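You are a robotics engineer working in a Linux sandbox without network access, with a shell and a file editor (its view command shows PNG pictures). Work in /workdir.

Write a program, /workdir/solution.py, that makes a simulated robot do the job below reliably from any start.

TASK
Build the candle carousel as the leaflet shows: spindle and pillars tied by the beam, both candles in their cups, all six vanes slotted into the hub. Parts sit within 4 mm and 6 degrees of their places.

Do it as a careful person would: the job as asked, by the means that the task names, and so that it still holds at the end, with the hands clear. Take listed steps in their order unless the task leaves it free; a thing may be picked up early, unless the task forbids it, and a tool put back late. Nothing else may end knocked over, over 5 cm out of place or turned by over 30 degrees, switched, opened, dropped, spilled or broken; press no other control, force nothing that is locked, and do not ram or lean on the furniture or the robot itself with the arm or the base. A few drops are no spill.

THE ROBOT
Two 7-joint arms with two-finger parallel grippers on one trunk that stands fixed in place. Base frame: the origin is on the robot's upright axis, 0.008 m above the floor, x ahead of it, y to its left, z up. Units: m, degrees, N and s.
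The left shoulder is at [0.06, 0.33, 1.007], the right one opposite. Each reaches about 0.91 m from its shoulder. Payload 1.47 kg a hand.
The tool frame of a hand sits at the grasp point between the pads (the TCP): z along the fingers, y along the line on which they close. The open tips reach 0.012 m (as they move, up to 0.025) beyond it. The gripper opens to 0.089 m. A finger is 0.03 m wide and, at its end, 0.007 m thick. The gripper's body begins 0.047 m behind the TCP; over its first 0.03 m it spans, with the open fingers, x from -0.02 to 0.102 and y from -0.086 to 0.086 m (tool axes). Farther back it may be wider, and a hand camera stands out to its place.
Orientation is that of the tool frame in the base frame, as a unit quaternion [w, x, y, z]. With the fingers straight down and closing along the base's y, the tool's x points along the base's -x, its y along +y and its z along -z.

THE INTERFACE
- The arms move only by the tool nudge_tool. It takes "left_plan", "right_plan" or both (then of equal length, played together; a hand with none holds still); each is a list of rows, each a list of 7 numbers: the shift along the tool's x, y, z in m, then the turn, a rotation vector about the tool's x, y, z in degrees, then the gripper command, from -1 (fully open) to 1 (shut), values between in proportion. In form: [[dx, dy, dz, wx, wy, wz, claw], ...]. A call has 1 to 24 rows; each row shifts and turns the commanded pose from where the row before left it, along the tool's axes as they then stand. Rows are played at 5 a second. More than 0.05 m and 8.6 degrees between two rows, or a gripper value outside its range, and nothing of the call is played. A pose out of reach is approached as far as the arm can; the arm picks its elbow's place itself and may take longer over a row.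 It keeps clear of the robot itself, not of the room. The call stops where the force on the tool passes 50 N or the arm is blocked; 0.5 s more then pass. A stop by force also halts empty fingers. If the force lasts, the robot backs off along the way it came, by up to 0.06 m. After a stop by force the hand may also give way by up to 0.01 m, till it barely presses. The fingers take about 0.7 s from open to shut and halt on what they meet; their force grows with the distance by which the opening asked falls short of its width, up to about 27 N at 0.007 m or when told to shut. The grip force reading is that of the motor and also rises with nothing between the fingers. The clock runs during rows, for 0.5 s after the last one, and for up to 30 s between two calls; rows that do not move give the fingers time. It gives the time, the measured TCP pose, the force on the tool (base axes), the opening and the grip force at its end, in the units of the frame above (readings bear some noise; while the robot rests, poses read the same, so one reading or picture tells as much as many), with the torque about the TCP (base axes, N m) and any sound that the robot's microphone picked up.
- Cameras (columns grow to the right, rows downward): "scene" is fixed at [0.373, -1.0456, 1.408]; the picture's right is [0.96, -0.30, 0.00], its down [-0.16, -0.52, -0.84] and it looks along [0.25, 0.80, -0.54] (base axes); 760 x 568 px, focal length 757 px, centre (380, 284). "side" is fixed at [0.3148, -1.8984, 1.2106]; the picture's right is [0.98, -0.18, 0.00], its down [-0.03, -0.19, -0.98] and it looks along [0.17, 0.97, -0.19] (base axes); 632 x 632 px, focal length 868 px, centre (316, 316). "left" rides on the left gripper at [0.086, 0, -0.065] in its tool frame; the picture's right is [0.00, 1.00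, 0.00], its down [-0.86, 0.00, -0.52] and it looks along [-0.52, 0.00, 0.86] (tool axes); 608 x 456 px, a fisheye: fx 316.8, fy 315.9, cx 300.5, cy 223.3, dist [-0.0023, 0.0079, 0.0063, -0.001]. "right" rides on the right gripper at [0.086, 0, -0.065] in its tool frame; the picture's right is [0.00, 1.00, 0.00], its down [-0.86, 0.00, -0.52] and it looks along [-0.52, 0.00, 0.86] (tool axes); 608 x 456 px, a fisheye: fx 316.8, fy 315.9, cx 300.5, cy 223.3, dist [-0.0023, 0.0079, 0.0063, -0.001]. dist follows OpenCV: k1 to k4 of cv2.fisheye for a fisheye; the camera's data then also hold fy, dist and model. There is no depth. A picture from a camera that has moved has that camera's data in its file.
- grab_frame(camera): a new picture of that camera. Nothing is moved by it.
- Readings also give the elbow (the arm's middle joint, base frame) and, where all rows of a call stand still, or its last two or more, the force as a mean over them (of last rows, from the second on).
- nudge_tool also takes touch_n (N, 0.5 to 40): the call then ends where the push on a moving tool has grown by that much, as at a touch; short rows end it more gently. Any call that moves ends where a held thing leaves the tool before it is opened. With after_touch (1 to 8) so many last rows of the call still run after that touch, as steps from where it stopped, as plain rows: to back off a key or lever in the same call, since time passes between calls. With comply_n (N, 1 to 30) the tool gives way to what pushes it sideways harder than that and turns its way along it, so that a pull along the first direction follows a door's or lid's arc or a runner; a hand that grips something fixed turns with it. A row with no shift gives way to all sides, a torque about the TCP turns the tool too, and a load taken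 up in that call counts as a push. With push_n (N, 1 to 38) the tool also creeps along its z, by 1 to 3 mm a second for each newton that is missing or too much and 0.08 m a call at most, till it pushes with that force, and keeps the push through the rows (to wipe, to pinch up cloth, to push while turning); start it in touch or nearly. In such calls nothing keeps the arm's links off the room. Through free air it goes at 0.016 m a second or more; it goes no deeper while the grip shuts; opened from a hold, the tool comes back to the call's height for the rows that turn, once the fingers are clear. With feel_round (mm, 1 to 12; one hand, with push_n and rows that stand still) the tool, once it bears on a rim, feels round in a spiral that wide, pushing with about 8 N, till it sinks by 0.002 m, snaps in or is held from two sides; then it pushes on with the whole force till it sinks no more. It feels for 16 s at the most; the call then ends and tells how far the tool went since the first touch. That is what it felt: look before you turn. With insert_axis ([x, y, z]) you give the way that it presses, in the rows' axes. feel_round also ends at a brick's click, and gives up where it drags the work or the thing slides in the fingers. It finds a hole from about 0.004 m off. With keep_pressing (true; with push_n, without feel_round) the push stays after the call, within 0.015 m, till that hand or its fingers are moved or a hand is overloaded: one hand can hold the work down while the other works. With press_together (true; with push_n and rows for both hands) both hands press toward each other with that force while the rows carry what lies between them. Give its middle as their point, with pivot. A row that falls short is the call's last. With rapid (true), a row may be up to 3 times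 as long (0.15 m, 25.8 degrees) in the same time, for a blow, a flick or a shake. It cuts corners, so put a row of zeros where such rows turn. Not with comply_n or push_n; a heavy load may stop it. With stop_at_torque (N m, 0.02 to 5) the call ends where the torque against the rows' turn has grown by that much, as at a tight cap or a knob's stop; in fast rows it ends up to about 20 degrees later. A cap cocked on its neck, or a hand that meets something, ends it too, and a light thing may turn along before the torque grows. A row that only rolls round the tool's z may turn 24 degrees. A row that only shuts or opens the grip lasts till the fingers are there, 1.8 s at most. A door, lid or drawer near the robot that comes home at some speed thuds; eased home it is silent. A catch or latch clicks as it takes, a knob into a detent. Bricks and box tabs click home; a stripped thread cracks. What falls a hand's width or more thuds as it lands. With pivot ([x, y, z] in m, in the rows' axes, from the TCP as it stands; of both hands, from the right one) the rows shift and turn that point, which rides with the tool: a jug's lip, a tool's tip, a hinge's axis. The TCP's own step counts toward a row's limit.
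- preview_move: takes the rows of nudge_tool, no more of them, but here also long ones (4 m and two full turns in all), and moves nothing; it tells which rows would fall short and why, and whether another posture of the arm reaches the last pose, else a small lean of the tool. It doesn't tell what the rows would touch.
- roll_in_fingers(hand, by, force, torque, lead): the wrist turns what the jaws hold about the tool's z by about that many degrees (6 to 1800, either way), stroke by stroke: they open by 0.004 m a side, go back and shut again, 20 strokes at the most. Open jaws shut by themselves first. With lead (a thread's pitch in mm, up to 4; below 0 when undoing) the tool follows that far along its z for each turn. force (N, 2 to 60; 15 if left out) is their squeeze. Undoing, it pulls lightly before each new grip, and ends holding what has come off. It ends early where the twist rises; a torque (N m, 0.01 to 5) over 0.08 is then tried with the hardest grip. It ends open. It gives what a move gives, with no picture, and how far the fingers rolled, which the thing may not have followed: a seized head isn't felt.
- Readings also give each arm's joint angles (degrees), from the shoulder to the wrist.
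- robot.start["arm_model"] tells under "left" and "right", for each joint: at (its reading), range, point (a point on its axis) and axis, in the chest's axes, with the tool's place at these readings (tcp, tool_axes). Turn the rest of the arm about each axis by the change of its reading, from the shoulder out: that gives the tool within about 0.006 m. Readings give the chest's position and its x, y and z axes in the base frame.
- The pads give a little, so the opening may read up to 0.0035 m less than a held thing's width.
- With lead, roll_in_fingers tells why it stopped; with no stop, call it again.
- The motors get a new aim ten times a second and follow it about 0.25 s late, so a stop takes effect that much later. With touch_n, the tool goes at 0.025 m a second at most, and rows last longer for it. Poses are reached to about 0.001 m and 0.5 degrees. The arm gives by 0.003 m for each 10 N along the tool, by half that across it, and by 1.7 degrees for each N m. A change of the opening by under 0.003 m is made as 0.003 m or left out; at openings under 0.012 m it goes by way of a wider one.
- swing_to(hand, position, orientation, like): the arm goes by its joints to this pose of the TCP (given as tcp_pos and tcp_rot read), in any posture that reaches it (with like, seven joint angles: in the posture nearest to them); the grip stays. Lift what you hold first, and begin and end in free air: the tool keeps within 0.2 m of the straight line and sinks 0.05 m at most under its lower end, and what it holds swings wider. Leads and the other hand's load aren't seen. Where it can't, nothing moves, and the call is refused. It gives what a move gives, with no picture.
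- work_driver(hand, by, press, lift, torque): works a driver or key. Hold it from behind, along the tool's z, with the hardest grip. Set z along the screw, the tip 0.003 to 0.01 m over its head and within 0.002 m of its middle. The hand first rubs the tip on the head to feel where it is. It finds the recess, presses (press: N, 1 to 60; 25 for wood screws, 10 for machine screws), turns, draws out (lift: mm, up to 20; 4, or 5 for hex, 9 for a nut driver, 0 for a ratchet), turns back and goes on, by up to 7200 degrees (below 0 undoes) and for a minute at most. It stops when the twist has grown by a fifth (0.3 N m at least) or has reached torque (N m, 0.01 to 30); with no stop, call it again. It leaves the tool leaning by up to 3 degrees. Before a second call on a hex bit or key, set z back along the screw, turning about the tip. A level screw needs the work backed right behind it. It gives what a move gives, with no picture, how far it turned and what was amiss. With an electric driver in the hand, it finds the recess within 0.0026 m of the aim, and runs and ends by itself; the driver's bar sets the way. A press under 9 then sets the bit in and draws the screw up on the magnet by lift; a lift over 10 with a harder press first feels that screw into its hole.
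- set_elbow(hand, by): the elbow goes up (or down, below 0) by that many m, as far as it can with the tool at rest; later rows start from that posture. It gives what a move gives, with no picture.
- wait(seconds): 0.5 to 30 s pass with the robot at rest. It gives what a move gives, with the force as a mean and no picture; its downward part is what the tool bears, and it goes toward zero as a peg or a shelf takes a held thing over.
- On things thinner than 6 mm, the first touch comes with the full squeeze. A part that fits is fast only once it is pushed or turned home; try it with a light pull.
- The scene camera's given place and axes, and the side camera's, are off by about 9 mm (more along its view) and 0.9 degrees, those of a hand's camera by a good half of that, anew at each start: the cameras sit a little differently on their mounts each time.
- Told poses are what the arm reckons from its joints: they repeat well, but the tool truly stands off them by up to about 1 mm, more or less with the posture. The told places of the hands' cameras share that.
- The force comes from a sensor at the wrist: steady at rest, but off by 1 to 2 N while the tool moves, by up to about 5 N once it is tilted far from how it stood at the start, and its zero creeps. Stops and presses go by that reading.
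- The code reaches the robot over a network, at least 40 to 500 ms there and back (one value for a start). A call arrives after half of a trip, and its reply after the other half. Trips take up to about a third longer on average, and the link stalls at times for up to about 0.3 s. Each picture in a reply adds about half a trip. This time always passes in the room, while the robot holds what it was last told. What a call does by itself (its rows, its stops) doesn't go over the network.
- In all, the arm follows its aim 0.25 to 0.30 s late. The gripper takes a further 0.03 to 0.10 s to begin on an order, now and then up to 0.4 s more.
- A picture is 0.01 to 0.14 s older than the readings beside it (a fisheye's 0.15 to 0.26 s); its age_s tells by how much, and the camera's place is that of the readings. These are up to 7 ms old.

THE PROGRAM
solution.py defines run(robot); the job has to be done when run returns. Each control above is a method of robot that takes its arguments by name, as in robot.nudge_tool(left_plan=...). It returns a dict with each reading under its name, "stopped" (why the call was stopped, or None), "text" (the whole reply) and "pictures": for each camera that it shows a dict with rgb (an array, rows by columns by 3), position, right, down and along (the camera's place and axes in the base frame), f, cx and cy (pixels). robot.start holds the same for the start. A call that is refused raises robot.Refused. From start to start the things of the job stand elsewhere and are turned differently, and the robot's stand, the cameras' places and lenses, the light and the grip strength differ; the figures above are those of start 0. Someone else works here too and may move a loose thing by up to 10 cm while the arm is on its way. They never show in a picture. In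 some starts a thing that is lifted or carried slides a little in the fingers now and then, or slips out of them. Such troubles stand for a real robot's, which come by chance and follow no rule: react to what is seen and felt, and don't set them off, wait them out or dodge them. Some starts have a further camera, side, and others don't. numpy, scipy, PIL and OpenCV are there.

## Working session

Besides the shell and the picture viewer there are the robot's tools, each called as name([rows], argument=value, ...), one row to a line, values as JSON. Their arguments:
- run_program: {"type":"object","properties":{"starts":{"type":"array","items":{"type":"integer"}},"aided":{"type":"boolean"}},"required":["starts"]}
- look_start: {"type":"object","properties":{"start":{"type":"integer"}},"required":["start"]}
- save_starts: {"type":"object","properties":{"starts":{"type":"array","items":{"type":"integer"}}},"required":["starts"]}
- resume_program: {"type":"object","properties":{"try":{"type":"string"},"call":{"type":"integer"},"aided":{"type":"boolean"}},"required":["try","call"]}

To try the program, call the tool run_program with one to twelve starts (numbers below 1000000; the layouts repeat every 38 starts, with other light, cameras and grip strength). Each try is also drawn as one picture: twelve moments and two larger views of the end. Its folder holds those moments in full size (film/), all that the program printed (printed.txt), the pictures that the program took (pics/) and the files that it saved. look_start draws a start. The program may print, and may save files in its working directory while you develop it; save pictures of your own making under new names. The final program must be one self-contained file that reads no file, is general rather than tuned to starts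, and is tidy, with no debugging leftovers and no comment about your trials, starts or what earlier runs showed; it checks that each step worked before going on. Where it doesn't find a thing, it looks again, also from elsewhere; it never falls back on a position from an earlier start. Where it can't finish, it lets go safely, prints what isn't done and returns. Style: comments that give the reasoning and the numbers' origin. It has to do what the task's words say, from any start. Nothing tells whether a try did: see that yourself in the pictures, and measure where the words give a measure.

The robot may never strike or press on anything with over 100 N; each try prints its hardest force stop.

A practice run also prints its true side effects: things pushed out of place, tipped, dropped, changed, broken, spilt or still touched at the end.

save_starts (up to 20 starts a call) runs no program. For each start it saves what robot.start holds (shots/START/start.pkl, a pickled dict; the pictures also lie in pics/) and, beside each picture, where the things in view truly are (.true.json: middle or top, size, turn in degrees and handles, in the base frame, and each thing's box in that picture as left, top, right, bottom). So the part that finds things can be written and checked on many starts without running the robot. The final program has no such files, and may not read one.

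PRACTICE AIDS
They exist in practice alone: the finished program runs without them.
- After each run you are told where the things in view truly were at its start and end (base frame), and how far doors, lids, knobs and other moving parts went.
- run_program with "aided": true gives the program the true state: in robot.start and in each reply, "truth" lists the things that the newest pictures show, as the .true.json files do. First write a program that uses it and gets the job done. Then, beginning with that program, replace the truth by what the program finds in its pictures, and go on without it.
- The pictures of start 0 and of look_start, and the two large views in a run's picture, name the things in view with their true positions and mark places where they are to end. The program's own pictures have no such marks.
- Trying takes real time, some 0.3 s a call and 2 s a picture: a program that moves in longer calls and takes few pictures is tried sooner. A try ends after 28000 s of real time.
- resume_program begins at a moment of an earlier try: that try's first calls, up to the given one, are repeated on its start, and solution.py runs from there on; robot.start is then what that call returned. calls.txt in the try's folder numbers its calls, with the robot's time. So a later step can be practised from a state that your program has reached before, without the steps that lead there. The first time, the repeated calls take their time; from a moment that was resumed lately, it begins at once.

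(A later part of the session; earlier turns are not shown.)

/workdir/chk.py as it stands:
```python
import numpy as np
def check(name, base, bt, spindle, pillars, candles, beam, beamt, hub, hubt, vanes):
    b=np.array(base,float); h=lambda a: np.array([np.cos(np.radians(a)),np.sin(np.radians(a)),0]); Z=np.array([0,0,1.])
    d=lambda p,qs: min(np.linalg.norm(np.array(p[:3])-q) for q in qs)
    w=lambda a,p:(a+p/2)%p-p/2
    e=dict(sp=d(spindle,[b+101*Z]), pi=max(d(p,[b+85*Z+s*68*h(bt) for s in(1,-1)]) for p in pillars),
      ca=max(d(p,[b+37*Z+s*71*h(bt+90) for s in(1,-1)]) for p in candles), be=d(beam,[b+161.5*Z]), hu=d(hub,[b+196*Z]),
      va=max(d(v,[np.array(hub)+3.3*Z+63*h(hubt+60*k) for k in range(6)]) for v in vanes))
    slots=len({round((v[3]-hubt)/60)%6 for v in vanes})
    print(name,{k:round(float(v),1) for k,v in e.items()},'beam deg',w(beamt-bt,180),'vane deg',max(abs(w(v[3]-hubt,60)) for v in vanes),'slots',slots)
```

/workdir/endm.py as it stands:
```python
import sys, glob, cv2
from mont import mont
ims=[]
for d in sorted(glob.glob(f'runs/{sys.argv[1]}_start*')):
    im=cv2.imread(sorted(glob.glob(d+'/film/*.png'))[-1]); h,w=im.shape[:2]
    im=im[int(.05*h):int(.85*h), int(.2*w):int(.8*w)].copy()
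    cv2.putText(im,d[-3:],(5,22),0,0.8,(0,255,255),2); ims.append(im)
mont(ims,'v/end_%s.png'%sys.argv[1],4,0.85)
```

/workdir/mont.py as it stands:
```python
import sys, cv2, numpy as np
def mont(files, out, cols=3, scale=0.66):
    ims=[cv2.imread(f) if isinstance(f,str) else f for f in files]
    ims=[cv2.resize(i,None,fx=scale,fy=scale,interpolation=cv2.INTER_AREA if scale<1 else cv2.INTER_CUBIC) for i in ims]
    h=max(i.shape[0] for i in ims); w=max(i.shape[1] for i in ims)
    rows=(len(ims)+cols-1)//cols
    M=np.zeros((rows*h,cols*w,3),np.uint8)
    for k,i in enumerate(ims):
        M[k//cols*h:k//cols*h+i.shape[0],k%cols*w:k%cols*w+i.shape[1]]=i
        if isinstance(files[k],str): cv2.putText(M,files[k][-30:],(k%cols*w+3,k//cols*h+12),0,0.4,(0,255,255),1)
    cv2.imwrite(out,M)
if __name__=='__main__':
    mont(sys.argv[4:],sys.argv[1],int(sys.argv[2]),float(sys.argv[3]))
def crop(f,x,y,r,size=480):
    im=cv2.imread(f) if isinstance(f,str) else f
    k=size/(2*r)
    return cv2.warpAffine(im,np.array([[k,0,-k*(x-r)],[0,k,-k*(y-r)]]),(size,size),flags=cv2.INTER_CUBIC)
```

View /workdir/v/end_051.png

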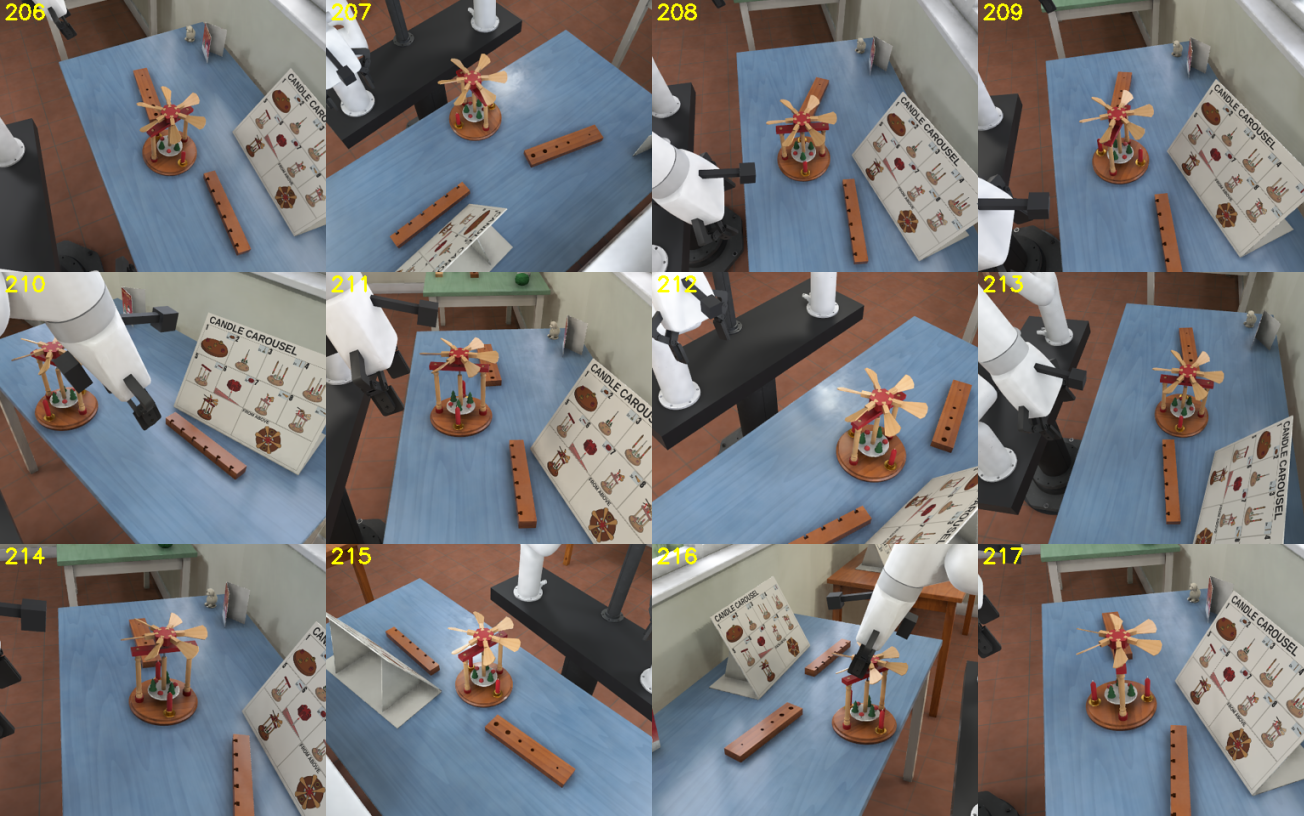

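run_program(starts=[218,219,220,221,222,223,224,225,226,227,228,229])

```text
start 218: the program ran to its end; ended at 1853 s after 965 calls; force stops 0; side effects: none; picture: runs/052_start218/film.png
truly, at the start (base frame, m): carousel base middle [0.725, 0.111, 0.749], turned 166.0 degrees; carousel spindle middle [0.552, 0.579, 0.83], turned 138.0 degrees; carousel pillar middle [0.742, 0.407, 0.823], turned -1.0 degrees; carousel candle middle [0.741, 0.317, 0.771], turned -1.0 degrees; carousel pillar middle [0.742, 0.362, 0.823], turned -1.0 degrees; carousel candle middle [0.74, 0.272, 0.771], turned -1.0 degrees; carousel beam middle [0.573, 0.3, 0.737], turned -14.0 degrees; carousel hub middle [0.532, -0.179, 0.741], turned -172.0 degrees; carousel vane middle [0.661, -0.051, 0.748], turned 180.0 degrees; carousel vane middle [0.795, -0.158, 0.737], turned -101.0 degrees; carousel vane middle [0.661, -0.143, 0.748], turned 180.0 degrees; carousel vane middle [0.661, -0.189, 0.748], turned 180.0 degrees; carousel vane middle [0.661, -0.235, 0.748], turned 180.0 degrees; carousel vane middle [0.681, -0.394, 0.737], turned -167.0 degrees; vane rail middle [0.718, -0.166, 0.743], turned 180.0 degrees
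truly, at the end (base frame, m): carousel base middle [0.725, 0.111, 0.749], turned 166.0 degrees; carousel spindle middle [0.726, 0.111, 0.85], turned -175.0 degrees; carousel pillar middle [0.66, 0.128, 0.834], turned -16.0 degrees; carousel candle middle [0.743, 0.181, 0.786], turned 60.0 degrees; carousel pillar middle [0.791, 0.095, 0.834], turned -90.0 degrees; carousel candle middle [0.708, 0.042, 0.786], turned 0.0 degrees; carousel beam middle [0.726, 0.111, 0.911], turned -14.0 degrees; carousel hub middle [0.727, 0.11, 0.945], turned -75.0 degrees; carousel vane middle [0.743, 0.049, 0.948], turned -75.0 degrees; carousel vane middle [0.666, 0.126, 0.949], turned 165.0 degrees; carousel vane middle [0.711, 0.171, 0.949], turned 105.0 degrees; carousel vane middle [0.788, 0.093, 0.948], turned -15.0 degrees; carousel vane middle [0.682, 0.066, 0.948], turned -135.0 degrees; carousel vane middle [0.772, 0.154, 0.948], turned 45.0 degrees
spindle 1 of 1: the spindle slid far in the left hand
spindle 1 of 1: the spindle slipped out of the left hand
hub 1 of 1: the hub slipped out of the left hand
The carousel is built.

start 219: the program ran to its end; ended at 1174 s after 654 calls; force stops 0; side effects: none; picture: runs/052_start219/film.png
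truly, at the start (base frame, m): carousel base middle [0.472, 0.069, 0.75], turned -22.0 degrees; carousel spindle middle [0.552, 0.477, 0.819], turned 103.0 degrees; carousel pillar middle [0.695, 0.385, 0.824], turned 22.0 degrees; carousel candle middle [0.729, 0.302, 0.772], turned 22.0 degrees; carousel pillar middle [0.712, 0.344, 0.824], turned 22.0 degrees; carousel candle middle [0.746, 0.26, 0.772], turned 22.0 degrees; carousel beam middle [0.465, 0.314, 0.738], turned -171.0 degrees; carousel hub middle [0.497, -0.134, 0.742], turned 123.0 degrees; carousel vane middle [0.706, -0.089, 0.75], turned -175.0 degrees; carousel vane middle [0.71, -0.135, 0.75], turned -175.0 degrees; carousel vane middle [0.713, -0.181, 0.75], turned -175.0 degrees; carousel vane middle [0.717, -0.227, 0.75], turned -175.0 degrees; carousel vane middle [0.7, -0.368, 0.738], turned -65.0 degrees; carousel vane middle [0.517, -0.36, 0.738], turned 23.0 degrees; vane rail middle [0.772, -0.199, 0.744], turned -175.0 degrees
truly, at the end (base frame, m): carousel base middle [0.472, 0.069, 0.75], turned -22.0 degrees; carousel spindle middle [0.471, 0.068, 0.851], turned 20.0 degrees; carousel pillar middle [0.534, 0.043, 0.835], turned -29.0 degrees; carousel candle middle [0.499, 0.134, 0.787], turned -60.0 degrees; carousel pillar middle [0.409, 0.094, 0.835], turned 58.0 degrees; carousel candle middle [0.444, 0.003, 0.787], turned -149.0 degrees; carousel beam middle [0.472, 0.069, 0.912], turned 158.0 degrees; carousel hub middle [0.47, 0.068, 0.946], turned -24.0 degrees; carousel vane middle [0.463, 0.13, 0.95], turned 96.0 degrees; carousel vane middle [0.412, 0.093, 0.949], turned 156.0 degrees; carousel vane middle [0.528, 0.042, 0.95], turned -24.0 degrees; carousel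 vane middle [0.419, 0.031, 0.949], turned -144.0 degrees; carousel vane middle [0.521, 0.105, 0.95], turned 36.0 degrees; carousel vane middle [0.477, 0.005, 0.949], turned -84.0 degrees
The carousel is built.

start 220: the program ran to its end; ended at 1634 s after 872 calls; force stops 0; side effects: none; picture: runs/052_start220/film.png
truly, at the start (base frame, m): carousel base middle [0.686, -0.128, 0.766], turned 8.0 degrees; carousel spindle middle [0.66, 0.341, 0.847], turned -85.0 degrees; carousel pillar middle [0.738, 0.225, 0.84], turned 13.0 degrees; carousel candle middle [0.759, 0.138, 0.788], turned 13.0 degrees; carousel pillar middle [0.749, 0.182, 0.84], turned 13.0 degrees; carousel candle middle [0.769, 0.094, 0.788], turned 13.0 degrees; carousel beam middle [0.612, 0.118, 0.753], turned -87.0 degrees; carousel hub middle [0.539, -0.292, 0.758], turned 85.0 degrees; carousel vane middle [0.71, -0.282, 0.765], turned 174.0 degrees; carousel vane middle [0.705, -0.328, 0.765], turned 174.0 degrees; carousel vane middle [0.699, -0.374, 0.765], turned 174.0 degrees; carousel vane middle [0.694, -0.42, 0.765], turned 174.0 degrees; carousel vane middle [0.689, -0.465, 0.765], turned 174.0 degrees; carousel vane middle [0.551, -0.522, 0.754], turned -151.0 degrees; carousel parts block middle [0.742, 0.211, 0.758], turned -77.0 degrees; vane rail middle [0.753, -0.403, 0.76], turned 174.0 degrees
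truly, at the end (base frame, m): carousel base middle [0.685, -0.128, 0.766], turned 8.0 degrees; carousel spindle middle [0.685, -0.128, 0.867], turned -127.0 degrees; carousel pillar middle [0.753, -0.119, 0.851], turned 36.0 degrees; carousel candle middle [0.676, -0.058, 0.803], turned -9.0 degrees; carousel pillar middle [0.618, -0.137, 0.851], turned -10.0 degrees; carousel candle middle [0.694, -0.199, 0.803], turned 83.0 degrees; carousel beam middle [0.686, -0.128, 0.927], turned -173.0 degrees; carousel hub middle [0.685, -0.127, 0.962], turned -114.0 degrees; carousel vane middle [0.648, -0.076, 0.965], turned 126.0 degrees; carousel vane middle [0.748, -0.12, 0.965], turned 6.0 degrees; carousel vane middle [0.622, -0.133, 0.965], turned -174.0 degrees; carousel vane middle [0.722, -0.178, 0.966], turned -54.0 degrees; carousel vane middle [0.711, -0.069, 0.965], turned 66.0 degrees; carousel vane middle [0.659, -0.184, 0.966], turned -114.0 degrees
hub 1 of 1: the hub slipped out of the right hand
hub 1 of 1: the hub did not stay as it was put down
The carousel is built.

start 221: the program ran to its end; ended at 1622 s after 769 calls; force stops 0; side effects: none; picture: runs/052_start221/film.png
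truly, at the start (base frame, m): carousel base middle [0.635, -0.145, 0.761], turned -163.0 degrees; carousel spindle middle [0.808, 0.135, 0.842], turned -130.0 degrees; carousel pillar middle [0.633, 0.18, 0.835], turned -2.0 degrees; carousel candle middle [0.63, 0.09, 0.783], turned -2.0 degrees; carousel pillar middle [0.631, 0.135, 0.835], turned -2.0 degrees; carousel candle middle [0.628, 0.045, 0.783], turned -2.0 degrees; carousel beam middle [0.467, 0.04, 0.749], turned 9.0 degrees; carousel hub middle [0.416, -0.141, 0.753], turned 68.0 degrees; carousel vane middle [0.654, -0.335, 0.76], turned 169.0 degrees; carousel vane middle [0.424, -0.272, 0.749], turned -134.0 degrees; carousel vane middle [0.637, -0.425, 0.76], turned 169.0 degrees; carousel vane middle [0.628, -0.47, 0.76], turned 169.0 degrees; carousel vane middle [0.619, -0.515, 0.76], turned 169.0 degrees; carousel vane middle [0.494, -0.571, 0.749], turned 95.0 degrees; vane rail middle [0.688, -0.458, 0.755], turned 169.0 degrees
truly, at the end (base frame, m): carousel base middle [0.635, -0.145, 0.761], turned -163.0 degrees; carousel spindle middle [0.635, -0.146, 0.862], turned -147.0 degrees; carousel pillar middle [0.57, -0.165, 0.846], turned -29.0 degrees; carousel candle middle [0.613, -0.077, 0.798], turned -15.0 degrees; carousel pillar middle [0.699, -0.125, 0.846], turned -148.0 degrees; carousel candle middle [0.656, -0.213, 0.798], turned -135.0 degrees; carousel beam middle [0.635, -0.145, 0.923], turned 17.0 degrees; carousel hub middle [0.635, -0.146, 0.957], turned -163.0 degrees; carousel vane middle [0.695, -0.128, 0.96], turned 17.0 degrees; carousel vane middle [0.575, -0.164, 0.96], turned -163.0 degrees; carousel vane middle [0.621, -0.208, 0.96], turned -103.0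 degrees; carousel vane middle [0.589, -0.103, 0.961], turned 137.0 degrees; carousel vane middle [0.65, -0.085, 0.961], turned 77.0 degrees; carousel vane middle [0.681, -0.189, 0.96], turned -43.0 degrees
hub 1 of 1: the hub is not where it was
vane 6 of 6: the vane slipped out of the right hand
The carousel is built.

start 222: the program ran to its end; ended at 1207 s after 657 calls; force stops 0; side effects: none; picture: runs/052_start222/film.png
truly, at the start (base frame, m): carousel base middle [0.492, 0.091, 0.754], turned 1.0 degrees; carousel spindle middle [0.625, 0.496, 0.823], turned -141.0 degrees; carousel pillar middle [0.584, 0.406, 0.828], turned 29.0 degrees; carousel candle middle [0.628, 0.327, 0.776], turned 29.0 degrees; carousel pillar middle [0.606, 0.366, 0.828], turned 29.0 degrees; carousel candle middle [0.651, 0.288, 0.776], turned 29.0 degrees; carousel beam middle [0.395, 0.428, 0.742], turned -5.0 degrees; carousel hub middle [0.39, -0.08, 0.746], turned 72.0 degrees; carousel vane middle [0.529, -0.051, 0.754], turned -177.0 degrees; carousel vane middle [0.531, -0.096, 0.754], turned -177.0 degrees; carousel vane middle [0.534, -0.142, 0.754], turned -177.0 degrees; carousel vane middle [0.537, -0.188, 0.754], turned -177.0 degrees; carousel vane middle [0.369, -0.295, 0.742], turned -162.0 degrees; carousel vane middle [0.542, -0.28, 0.754], turned -177.0 degrees; carousel parts block middle [0.592, 0.393, 0.747], turned -61.0 degrees; vane rail middle [0.592, -0.162, 0.748], turned -177.0 degrees
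truly, at the end (base frame, m): carousel base middle [0.492, 0.091, 0.754], turned 1.0 degrees; carousel spindle middle [0.492, 0.091, 0.855], turned 171.0 degrees; carousel pillar middle [0.56, 0.092, 0.839], turned -15.0 degrees; carousel candle middle [0.493, 0.02, 0.791], turned 135.0 degrees; carousel pillar middle [0.423, 0.09, 0.839], turned 155.0 degrees; carousel candle middle [0.49, 0.162, 0.791], turned -15.0 degrees; carousel beam middle [0.492, 0.092, 0.916], turned 1.0 degrees; carousel hub middle [0.492, 0.091, 0.95], turned 122.0 degrees; carousel vane middle [0.463, 0.035, 0.954], turned -118.0 degrees; carousel vane middle [0.459, 0.144, 0.954], turned 122.0 degrees; carousel vane middle [0.526, 0.037, 0.953], turned -58.0 degrees; carousel vane middle [0.522, 0.146, 0.953], turned 62.0 degrees; carousel vane middle [0.555, 0.093, 0.953], turned 2.0 degrees; carousel vane middle [0.43, 0.089, 0.954], turned -178.0 degrees; carousel parts block middle [0.592, 0.393, 0.747], turned -61.0 degrees
The carousel is built.

start 223: the program ran to its end; ended at 1370 s after 737 calls; force stops 0; side effects: none; picture: runs/052_start223/film.png
truly, at the start (base frame, m): carousel base middle [0.685, -0.072, 0.768], turned -96.0 degrees; carousel spindle middle [0.686, 0.395, 0.836], turned 60.0 degrees; carousel pillar middle [0.72, 0.214, 0.842], turned -6.0 degrees; carousel candle middle [0.711, 0.124, 0.79], turned -6.0 degrees; carousel pillar middle [0.716, 0.169, 0.842], turned -6.0 degrees; carousel candle middle [0.707, 0.08, 0.79], turned -6.0 degrees; carousel beam middle [0.493, 0.276, 0.755], turned 108.0 degrees; carousel hub middle [0.513, -0.192, 0.76], turned 115.0 degrees; carousel vane middle [0.688, -0.265,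 0.767], turned -173.0 degrees; carousel vane middle [0.693, -0.311, 0.767], turned -173.0 degrees; carousel vane middle [0.699, -0.356, 0.767], turned -173.0 degrees; carousel vane middle [0.704, -0.402, 0.767], turned -173.0 degrees; carousel vane middle [0.545, -0.38, 0.755], turned -93.0 degrees; carousel vane middle [0.599, -0.492, 0.755], turned 86.0 degrees; carousel parts block middle [0.719, 0.199, 0.76], turned -96.0 degrees
truly, at the end (base frame, m): carousel base middle [0.685, -0.072, 0.768], turned -96.0 degrees; carousel spindle middle [0.685, -0.071, 0.869], turned -97.0 degrees; carousel pillar middle [0.692, -0.004, 0.853], turned 63.0 degrees; carousel candle middle [0.614, -0.065, 0.805], turned -26.0 degrees; carousel pillar middle [0.678, -0.139, 0.853], turned -13.0 degrees; carousel candle middle [0.756, -0.079, 0.805], turned 78.0 degrees; carousel beam middle [0.685, -0.072, 0.929], turned 84.0 degrees; carousel hub middle [0.685, -0.07, 0.964], turned -157.0 degrees; carousel vane middle [0.736, -0.108, 0.967], turned -37.0 degrees; carousel vane middle [0.628, -0.095, 0.967], turned -157.0 degrees; carousel vane middle [0.743, -0.045, 0.966], turned 23.0 degrees; carousel vane middle [0.635, -0.033, 0.967], turned 143.0 degrees; carousel vane middle [0.692, -0.008, 0.966], turned 83.0 degrees; carousel vane middle [0.678, -0.133, 0.967], turned -97.0 degrees
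hub 1 of 1: the hub is not where it was
The carousel is built.

start 224: the program ran to its end; ended at 1175 s after 655 calls; force stops 0; side effects: none; picture: runs/052_start224/film.png
truly, at the start (base frame, m): carousel base middle [0.439, -0.007, 0.757], turned -162.0 degrees; carousel spindle middle [0.528, 0.357, 0.838], turned -154.0 degrees; carousel pillar middle [0.646, 0.121, 0.831], turned -8.0 degrees; carousel candle middle [0.633, 0.032, 0.779], turned -8.0 degrees; carousel pillar middle [0.64, 0.077, 0.831], turned -8.0 degrees; carousel candle middle [0.627, -0.012, 0.779], turned -8.0 degrees; carousel beam middle [0.454, 0.176, 0.745], turned 4.0 degrees; carousel hub middle [0.473, -0.195, 0.749], turned -115.0 degrees; carousel vane middle [0.586, -0.227, 0.756], turned -174.0 degrees; carousel vane middle [0.591, -0.273, 0.756], turned -174.0 degrees; carousel vane middle [0.596, -0.319, 0.756], turned -174.0 degrees; carousel vane middle [0.601, -0.364, 0.756], turned -174.0 degrees; carousel vane middle [0.606, -0.41, 0.756], turned -174.0 degrees; carousel vane middle [0.505, -0.522, 0.745], turned 50.0 degrees; vane rail middle [0.655, -0.335, 0.751], turned -174.0 degrees; carousel parts block middle [0.644, 0.107, 0.75], turned -98.0 degrees
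truly, at the end (base frame, m): carousel base middle [0.439, -0.007, 0.757], turned -162.0 degrees; carousel spindle middle [0.439, -0.007, 0.858], turned 159.0 degrees; carousel pillar middle [0.374, -0.028, 0.842], turned 158.0 degrees; carousel candle middle [0.461, -0.074, 0.794], turned 160.0 degrees; carousel pillar middle [0.504, 0.014, 0.842], turned 160.0 degrees; carousel candle middle [0.418, 0.061, 0.794], turned -66.0 degrees; carousel beam middle [0.439, -0.007, 0.919], turned 18.0 degrees; carousel hub middle [0.438, -0.006, 0.953], turned 138.0 degrees; carousel vane middle [0.486, -0.048, 0.957], turned -42.0 degrees; carousel vane middle [0.451, 0.055, 0.956], turned 78.0 degrees; carousel vane middle [0.379, -0.026, 0.956], turned -162.0 degrees; carousel vane middle [0.498, 0.013, 0.957], turned 18.0 degrees; carousel vane middle [0.391, 0.035, 0.956], turned 138.0 degrees; carousel vane middle [0.426, -0.068, 0.956], turned -102.0 degrees
The carousel is built.

start 225: the program ran to its end; ended at 1189 s after 666 calls; force stops 0; side effects: none; picture: runs/052_start225/film.png
truly, at the start (base frame, m): carousel base middle [0.576, -0.105, 0.755], turned -173.0 degrees; carousel spindle middle [0.752, 0.295, 0.836], turned 159.0 degrees; carousel pillar middle [0.723, 0.19, 0.829], turned 3.0 degrees; carousel candle middle [0.728, 0.1, 0.777], turned 3.0 degrees; carousel pillar middle [0.726, 0.145, 0.829], turned 3.0 degrees; carousel candle middle [0.73, 0.055, 0.777], turned 3.0 degrees; carousel beam middle [0.515, 0.192, 0.742], turned 69.0 degrees; carousel hub middle [0.395, -0.349, 0.747], turned 44.0 degrees; carousel vane middle [0.588, -0.249, 0.754], turned -178.0 degrees; carousel vane middle [0.59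, -0.295, 0.754], turned -178.0 degrees; carousel vane middle [0.486, -0.358, 0.743], turned -92.0 degrees; carousel vane middle [0.594, -0.387, 0.754], turned -178.0 degrees; carousel vane middle [0.511, -0.492, 0.743], turned -78.0 degrees; carousel vane middle [0.697, -0.565, 0.743], turned -180.0 degrees; carousel parts block middle [0.724, 0.175, 0.747], turned -87.0 degrees; vane rail middle [0.65, -0.362, 0.749], turned -178.0 degrees
truly, at the end (base frame, m): carousel base middle [0.576, -0.105, 0.755], turned -173.0 degrees; carousel spindle middle [0.577, -0.106, 0.856], turned 120.0 degrees; carousel pillar middle [0.644, -0.097, 0.84], turned -4.0 degrees; carousel candle middle [0.585, -0.176, 0.792], turned 115.0 degrees; carousel pillar middle [0.509, -0.114, 0.84], turned -20.0 degrees; carousel candle middle [0.567, -0.035, 0.792], turned -21.0 degrees; carousel beam middle [0.576, -0.106, 0.916], turned 7.0 degrees; carousel hub middle [0.576, -0.105, 0.951], turned -174.0 degrees; carousel vane middle [0.602, -0.048, 0.954], turned 66.0 degrees; carousel vane middle [0.639, -0.099, 0.954], turned 6.0 degrees; carousel vane middle [0.551, -0.163, 0.954], turned -114.0 degrees; carousel vane middle [0.539, -0.055, 0.954], turned 126.0 degrees; carousel vane middle [0.614, -0.156, 0.954], turned -54.0 degrees; carousel vane middle [0.514, -0.112, 0.954], turned -174.0 degrees
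The carousel is built.

start 226: the program ran to its end; ended at 1556 s after 726 calls; force stops 0; side effects: none; picture: runs/052_start226/film.png
truly, at the start (base frame, m): carousel base middle [0.665, 0.011, 0.763], turned -164.0 degrees; carousel spindle middle [0.593, 0.515, 0.844], turned 19.0 degrees; carousel pillar middle [0.766, 0.358, 0.837], turned -10.0 degrees; carousel candle middle [0.75, 0.27, 0.785], turned -10.0 degrees; carousel pillar middle [0.758, 0.314, 0.837], turned -10.0 degrees; carousel candle middle [0.743, 0.225, 0.785], turned -10.0 degrees; carousel beam middle [0.482, 0.266, 0.751], turned -120.0 degrees; carousel hub middle [0.488, -0.171, 0.755], turned 165.0 degrees; carousel vane middle [0.72, -0.156, 0.762], turned -177.0 degrees; carousel vane middle [0.598, -0.196, 0.751], turned -108.0 degrees; carousel vane middle [0.724, -0.248, 0.762], turned -177.0 degrees; carousel vane middle [0.726, -0.294, 0.762], turned -177.0 degrees; carousel vane middle [0.728, -0.34, 0.762], turned -177.0 degrees; carousel vane middle [0.545, -0.326, 0.751], turned -97.0 degrees
truly, at the end (base frame, m): carousel base middle [0.666, 0.011, 0.763], turned -164.0 degrees; carousel spindle middle [0.666, 0.011, 0.864], turned -44.0 degrees; carousel pillar middle [0.601, -0.008, 0.848], turned -43.0 degrees; carousel candle middle [0.646, 0.079, 0.8], turned -40.0 degrees; carousel pillar middle [0.731, 0.029, 0.848], turned -173.0 degrees; carousel candle middle [0.685, -0.058, 0.8], turned -54.0 degrees; carousel beam middle [0.666, 0.011, 0.925], turned -164.0 degrees; carousel hub middle [0.665, 0.011, 0.959], turned -104.0 degrees; carousel vane middle [0.605, -0.007, 0.962], turned -164.0 degrees; carousel vane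 middle [0.711, -0.033, 0.963], turned -44.0 degrees; carousel vane middle [0.681, 0.072, 0.963], turned 76.0 degrees; carousel vane middle [0.65, -0.051, 0.962], turned -104.0 degrees; carousel vane middle [0.62, 0.054, 0.962], turned 136.0 degrees; carousel vane middle [0.726, 0.028, 0.963], turned 16.0 degrees
beam 1 of 1: the beam slipped out of the right hand
The carousel is built.

start 227: the program ran to its end; ended at 1456 s after 757 calls; force stops 0; side effects: none; picture: runs/052_start227/film.png
truly, at the start (base frame, m): carousel base middle [0.551, 0.011, 0.764], turned -84.0 degrees; carousel spindle middle [0.811, 0.304, 0.845], turned -139.0 degrees; carousel pillar middle [0.602, 0.289, 0.838], turned -1.0 degrees; carousel candle middle [0.6, 0.199, 0.786], turned -1.0 degrees; carousel pillar middle [0.601, 0.244, 0.838], turned -1.0 degrees; carousel candle middle [0.599, 0.154, 0.786], turned -1.0 degrees; carousel beam middle [0.496, 0.221, 0.751], turned -83.0 degrees; carousel hub middle [0.402, -0.182, 0.756], turned -71.0 degrees; carousel vane middle [0.709, -0.156, 0.752], turned 92.0 degrees; carousel vane middle [0.507, -0.155, 0.752], turned 167.0 degrees; carousel vane middle [0.583, -0.275, 0.763], turned -179.0 degrees; carousel vane middle [0.584, -0.321, 0.763], turned -179.0 degrees; carousel vane middle [0.585, -0.367, 0.763], turned -179.0 degrees; carousel vane middle [0.453, -0.397, 0.752], turned 137.0 degrees; vane rail middle [0.641, -0.297, 0.758], turned -179.0 degrees; carousel parts block middle [0.601, 0.274, 0.756], turned -91.0 degrees
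truly, at the end (base frame, m): carousel base middle [0.551, 0.011, 0.764], turned -84.0 degrees; carousel spindle middle [0.551, 0.011, 0.865], turned -177.0 degrees; carousel pillar middle [0.544, 0.078, 0.849], turned -26.0 degrees; carousel candle middle [0.48, 0.004, 0.801], turned -10.0 degrees; carousel pillar middle [0.558, -0.057, 0.849], turned 50.0 degrees; carousel candle middle [0.622, 0.018, 0.801], turned -131.0 degrees; carousel beam middle [0.552, 0.011, 0.925], turned -84.0 degrees; carousel hub middle [0.551, 0.011, 0.96], turned -23.0 degrees; carousel vane middle [0.601, 0.049, 0.963], turned 37.0 degrees; carousel vane middle [0.543, 0.074, 0.963], turned 97.0 degrees; carousel vane middle [0.558, -0.051, 0.963], turned -83.0 degrees; carousel vane middle [0.5, -0.026, 0.963], turned -143.0 degrees; carousel vane middle [0.608, -0.014, 0.963], turned -23.0 degrees; carousel vane middle [0.493, 0.036, 0.963], turned 157.0 degrees
The carousel is built.

start 228: the program ran to its end; ended at 1367 s after 681 calls; force stops 0; side effects: none; picture: runs/052_start228/film.png
truly, at the start (base frame, m): carousel base middle [0.583, -0.128, 0.755], turned 5.0 degrees; carousel spindle middle [0.857, 0.291, 0.836], turned 112.0 degrees; carousel pillar middle [0.688, 0.247, 0.829], turned -2.0 degrees; carousel candle middle [0.685, 0.157, 0.777], turned -2.0 degrees; carousel pillar middle [0.686, 0.202, 0.829], turned -2.0 degrees; carousel candle middle [0.684, 0.112, 0.777], turned -2.0 degrees; carousel beam middle [0.551, 0.228, 0.743], turned 13.0 degrees; carousel hub middle [0.487, -0.302, 0.747], turned 137.0 degrees; carousel vane middle [0.653, -0.303, 0.755], turned 175.0 degrees; carousel vane middle [0.649,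 -0.349, 0.755], turned 175.0 degrees; carousel vane middle [0.645, -0.395, 0.755], turned 175.0 degrees; carousel vane middle [0.641, -0.441, 0.755], turned 175.0 degrees; carousel vane middle [0.637, -0.486, 0.755], turned 175.0 degrees; carousel vane middle [0.548, -0.473, 0.743], turned 98.0 degrees
truly, at the end (base frame, m): carousel base middle [0.583, -0.128, 0.755], turned 5.0 degrees; carousel spindle middle [0.584, -0.128, 0.856], turned 58.0 degrees; carousel pillar middle [0.651, -0.122, 0.84], turned 18.0 degrees; carousel candle middle [0.577, -0.057, 0.792], turned -27.0 degrees; carousel pillar middle [0.516, -0.134, 0.84], turned -27.0 degrees; carousel candle middle [0.589, -0.198, 0.792], turned -13.0 degrees; carousel beam middle [0.584, -0.128, 0.917], turned 5.0 degrees; carousel hub middle [0.584, -0.128, 0.951], turned -57.0 degrees; carousel vane middle [0.619, -0.18, 0.954], turned -57.0 degrees; carousel vane middle [0.55, -0.075, 0.955], turned 123.0 degrees; carousel vane middle [0.647, -0.124, 0.954], turned 3.0 degrees; carousel vane middle [0.556, -0.184, 0.955], turned -117.0 degrees; carousel vane middle [0.613, -0.072, 0.954], turned 63.0 degrees; carousel vane middle [0.521, -0.131, 0.955], turned -177.0 degrees
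The carousel is built.

start 229: the program ran to its end; ended at 1744 s after 822 calls; force stops 0; side effects: none; picture: runs/052_start229/film.png
truly, at the start (base frame, m): carousel base middle [0.661, -0.007, 0.764], turned -97.0 degrees; carousel spindle middle [0.564, 0.476, 0.845], turned 120.0 degrees; carousel pillar middle [0.762, 0.313, 0.838], turned -26.0 degrees; carousel candle middle [0.722, 0.232, 0.786], turned -26.0 degrees; carousel pillar middle [0.742, 0.273, 0.838], turned -26.0 degrees; carousel candle middle [0.702, 0.192, 0.786], turned -26.0 degrees; carousel beam middle [0.555, 0.215, 0.752], turned -111.0 degrees; carousel hub middle [0.485, -0.136, 0.756], turned -126.0 degrees; carousel vane middle [0.608, -0.181, 0.763], turned 173.0 degrees; carousel vane middle [0.603, -0.227, 0.763], turned 173.0 degrees; carousel vane middle [0.597, -0.272, 0.763], turned 173.0 degrees; carousel vane middle [0.592, -0.318, 0.763], turned 173.0 degrees; carousel vane middle [0.586, -0.364, 0.763], turned 173.0 degrees; carousel vane middle [0.431, -0.448, 0.752], turned 32.0 degrees; vane rail middle [0.651, -0.302, 0.758], turned 173.0 degrees; candle carousel leaflet middle [0.879, -0.405, 0.878], turned -113.0 degrees
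truly, at the end (base frame, m): carousel base middle [0.661, -0.007, 0.764], turned -97.0 degrees; carousel spindle middle [0.661, -0.007, 0.865], turned 64.0 degrees; carousel pillar middle [0.653, -0.075, 0.849], turned -1.0 degrees; carousel candle middle [0.591, 0.001, 0.801], turned -34.0 degrees; carousel pillar middle [0.669, 0.061, 0.849], turned -124.0 degrees; carousel candle middle [0.732, -0.015, 0.801], turned 43.0 degrees; carousel beam middle [0.662, -0.007, 0.926], turned -97.0 degrees; carousel hub middle [0.661, -0.008, 0.96], turned 84.0 degrees; carousel vane middle [0.718, 0.018, 0.964], turned 24.0 degrees; carousel vane middle [0.712, -0.045, 0.963], turned -36.0 degrees; carousel vane middle [0.61, 0.029, 0.963], turned 144.0 degrees; carousel vane middle [0.603, -0.033, 0.963], turned -156.0 degrees; carousel vane middle [0.668, 0.055, 0.964], turned 84.0 degrees; carousel vane middle [0.654, -0.07, 0.963], turned -96.0 degrees
The carousel is built.
```

```bash
cd /workdir && python endm.py 052 && python - <<'E'
from chk import check
check(218,(725,111,749),166,(726,111,850),[(660,128,834),(791,95,834)],[(743,181,786),(708,42,786)],(726,111,911),-14,(727,110,945),-75,[(743,49,948,-75),(666,126,949,165),(711,171,949,105),(788,93,948,-15),(682,66,948,-135),(772,154,948,45)])
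check(219,(472,69,750),-22,(471,68,851),[(534,43,835),(409,94,835)],[(499,134,787),(444,3,787)],(472,69,912),158,(470,68,946),-24,[(463,130,950,96),(412,93,949,156),(528,42,950,-24),(419,31,949,-144),(521,105,950,36),(477,5,949,-84)])
check(220,(685,-128,766),8,(685,-128,867),[(753,-119,851),(618,-137,851)],[(676,-58,803),(694,-199,803)],(686,-128,927),-173,(685,-127,962),-114,[(648,-76,965,126),(748,-120,965,6),(622,-133,965,-174),(722,-178,966,-54),(711,-69,965,66),(659,-184,966,-114)])
check(221,(635,-145,761),-163,(635,-146,862),[(570,-165,846),(699,-125,846)],[(613,-77,798),(656,-213,798)],(635,-145,923),17,(635,-146,957),-163,[(695,-128,960,17),(575,-164,960,-163),(621,-208,960,-103),(589,-103,961,137),(650,-85,961,77),(681,-189,960,-43)])
check(222,(492,91,754),1,(492,91,855),[(560,92,839),(423,90,839)],[(493,20,791),(490,162,791)],(492,92,916),1,(492,91,950),122,[(463,35,954,-118),(459,144,954,122),(526,37,953,-58),(522,146,953,62),(555,93,953,2),(430,89,954,-178)])
check(223,(685,-72,768),-96,(685,-71,869),[(692,-4,853),(678,-139,853)],[(614,-65,805),(756,-79,805)],(685,-72,929),84,(685,-70,964),-157,[(736,-108,967,-37),(628,-95,967,-157),(743,-45,966,23),(635,-33,967,143),(692,-8,966,83),(678,-133,967,-97)])
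check(224,(439,-7,757),-162,(439,-7,858),[(374,-28,842),(504,14,842)],[(461,-74,794),(418,61,794)],(439,-7,919),18,(438,-6,953),138,[(486,-48,957,-42),(451,55,956,78),(379,-26,956,-162),(498,13,957,18),(391,35,956,138),(426,-68,956,-102)])
check(225,(576,-105,755),-173,(577,-106,856),[(644,-97,840),(509,-114,840)],[(585,-176,792),(567,-35,792)],(576,-106,916),7,(576,-105,951),-174,[(602,-48,954,66),(639,-99,954,6),(551,-163,954,-114),(539,-55,954,126),(614,-156,954,-54),(514,-112,954,-174)])
check(226,(666,11,763),-164,(666,11,864),[(601,-8,848),(731,29,848)],[(646,79,800),(685,-58,800)],(666,11,925),-164,(665,11,959),-104,[(605,-7,962,-164),(711,-33,963,-44),(681,72,963,76),(650,-51,962,-104),(620,54,962,136),(726,28,963,16)])
check(227,(551,11,764),-84,(551,11,865),[(544,78,849),(558,-57,849)],[(480,4,801),(622,18,801)],(552,11,925),-84,(551,11,960),-23,[(601,49,963,37),(543,74,963,97),(558,-51,963,-83),(500,-26,963,-143),(608,-14,963,-23),(493,36,963,157)])
check(228,(583,-128,755),5,(584,-128,856),[(651,-122,840),(516,-134,840)],[(577,-57,792),(589,-198,792)],(584,-128,917),5,(584,-128,951),-57,[(619,-180,954,-57),(550,-75,955,123),(647,-124,954,3),(556,-184,955,-117),(613,-72,954,63),(521,-131,955,-177)])
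check(229,(661,-7,764),-97,(661,-7,865),[(653,-75,849),(669,61,849)],[(591,1,801),(732,-15,801)],(662,-7,926),-97,(661,-8,960),84,[(718,18,964,24),(712,-45,963,-36),(610,29,963,144),(603,-33,963,-156),(668,55,964,84),(654,-70,963,-96)])
E
grep -n "open(\|import os\|pickle\|imwrite\|truth\|time.sleep\|print(" solution.py
```

```text
218 {'sp': 1.0, 'pi': 1.1, 'ca': 1.4, 'be': 1.1, 'hu': 2.2, 'va': 0.8} beam deg 0.0 vane deg 0.0 slots 6
219 {'sp': 1.4, 'pi': 1.2, 'ca': 1.4, 'be': 0.5, 'hu': 2.2, 'va': 1.0} beam deg 0.0 vane deg 0.0 slots 6
220 {'sp': 0.0, 'pi': 0.8, 'ca': 1.1, 'be': 1.1, 'hu': 1.0, 'va': 1.0} beam deg -1.0 vane deg 0.0 slots 6
221 {'sp': 1.0, 'pi': 1.0, 'ca': 1.2, 'be': 0.5, 'hu': 1.0, 'va': 1.2} beam deg 0.0 vane deg 0.0 slots 6
222 {'sp': 0.0, 'pi': 1.0, 'ca': 0.8, 'be': 1.1, 'hu': 0.0, 'va': 1.2} beam deg 0.0 vane deg 0.0 slots 6
223 {'sp': 1.0, 'pi': 0.6, 'ca': 0.6, 'be': 0.5, 'hu': 2.0, 'va': 1.6} beam deg 0.0 vane deg 0.0 slots 6
224 {'sp': 0.0, 'pi': 0.3, 'ca': 1.1, 'be': 0.5, 'hu': 1.4, 'va': 1.4} beam deg 0.0 vane deg 0.0 slots 6
225 {'sp': 1.4, 'pi': 0.9, 'ca': 0.6, 'be': 1.1, 'hu': 0.0, 'va': 1.0} beam deg 0.0 vane deg 0.0 slots 6
226 {'sp': 0.0, 'pi': 0.8, 'ca': 0.9, 'be': 0.5, 'hu': 1.0, 'va': 1.0} beam deg 0.0 vane deg 0.0 slots 6
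227 {'sp': 0.0, 'pi': 0.6, 'ca': 0.6, 'be': 1.1, 'hu': 0.0, 'va': 1.2} beam deg 0.0 vane deg 0.0 slots 6
228 {'sp': 1.0, 'pi': 0.7, 'ca': 0.8, 'be': 1.1, 'hu': 1.0, 'va': 1.1} beam deg 0.0 vane deg 0.0 slots 6
229 {'sp': 0.0, 'pi': 0.6, 'ca': 0.8, 'be': 1.1, 'hu': 1.0, 'va': 1.0} beam deg 0.0 vane deg 0.0 slots 6
2369:            print(f'{name}: {mishap}')
2410:        print('Not done: ' + ', '.join(undone) + '.' if undone else 'The carousel is built.')
```

View /workdir/v/end_052.png

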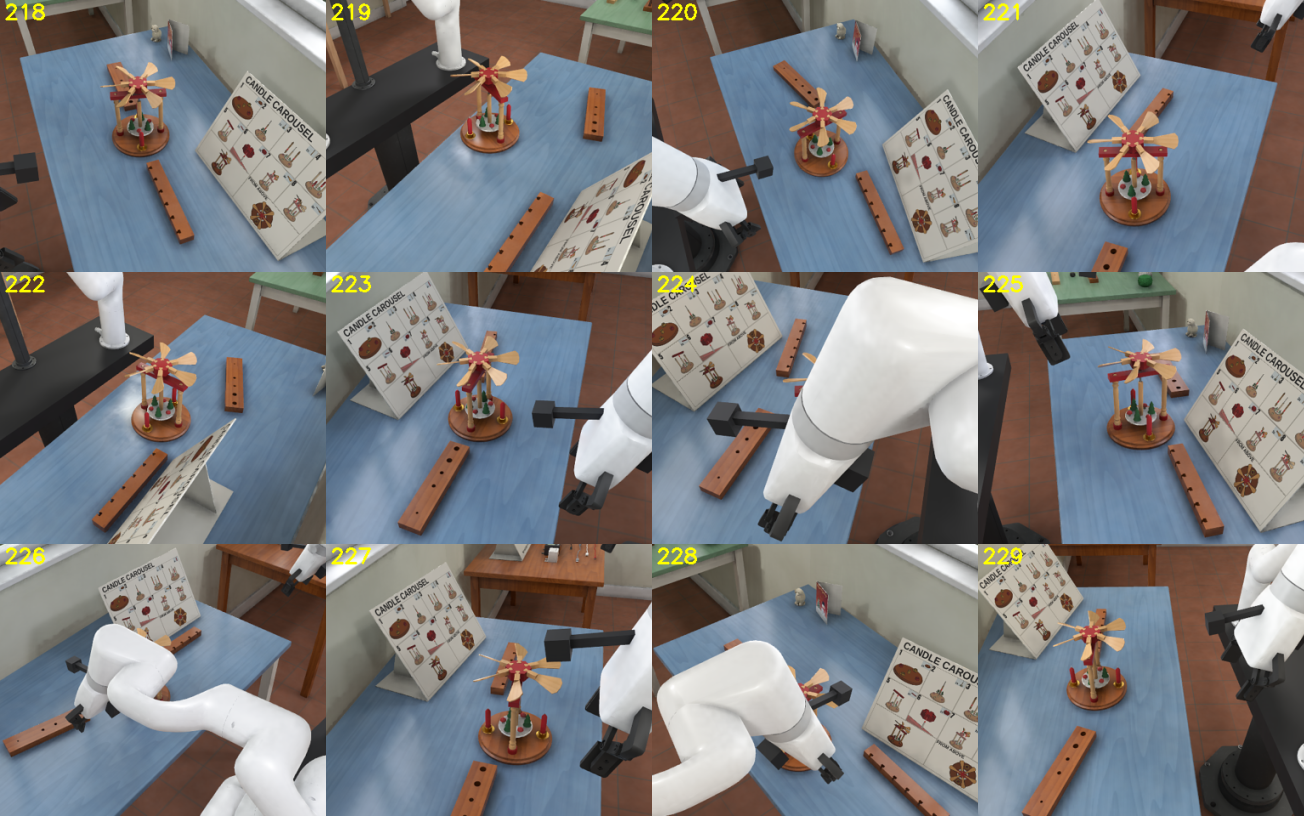

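```bash
cd /workdir && python - <<'E'
import glob, os, re
from mont import mont
fs=[]
for s in (224,226,228):
    p=[f for f in glob.glob(f'runs/052_start{s}/pics/*') if f.endswith(('.png','.jpg')) and re.search('left|right',f)]
    p.sort(key=lambda f:int(re.match(r'\d+',os.path.basename(f)).group()))
    print(s,len(p),p[-1]); fs+=[p[-6],p[-4],p[-1]]
mont(fs,'v/hid.png',3,0.7)
E
cmp solution.py runs/052_start229/solution.py && echo "solution = file that ran"; cat runs/05[12]_*/printed.txt | sed -E 's/^[a-z]+ [0-9] of [0-9]: //; s/(left|right) //' | cut -c1-60 | sort | uniq -c; grep -l slipped runs/05[12]_*/printed.txt | wc -l
```

```text
224 153 runs/052_start224/pics/708_right.png
226 155 runs/052_start226/pics/784_right.png
228 152 runs/052_start228/pics/736_right.png
solution = file that ran
     24 The carousel is built.
      1 stopped in row 1 (hand): the force on the tool changed by as
      3 the beam slipped out of the hand
      1 the hand found no free way
      1 the hub did not stay as it was put down
      2 the hub is not where it was
      2 the hub slipped out of the hand
      1 the spindle slid far in the hand
      3 the spindle slipped out of the hand
      2 the vane slipped out of the hand
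7
```

View /workdir/v/hid.png

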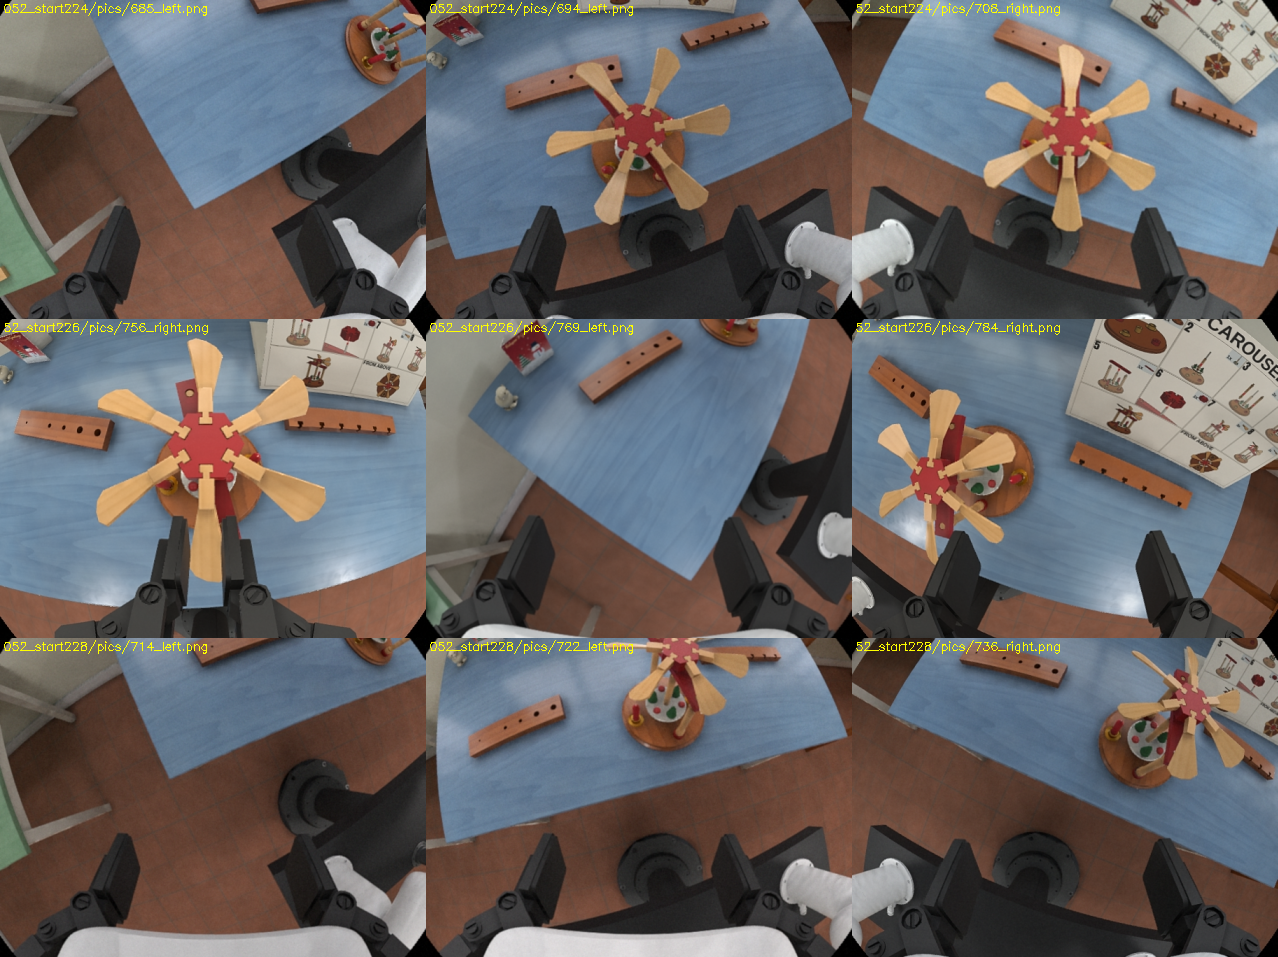

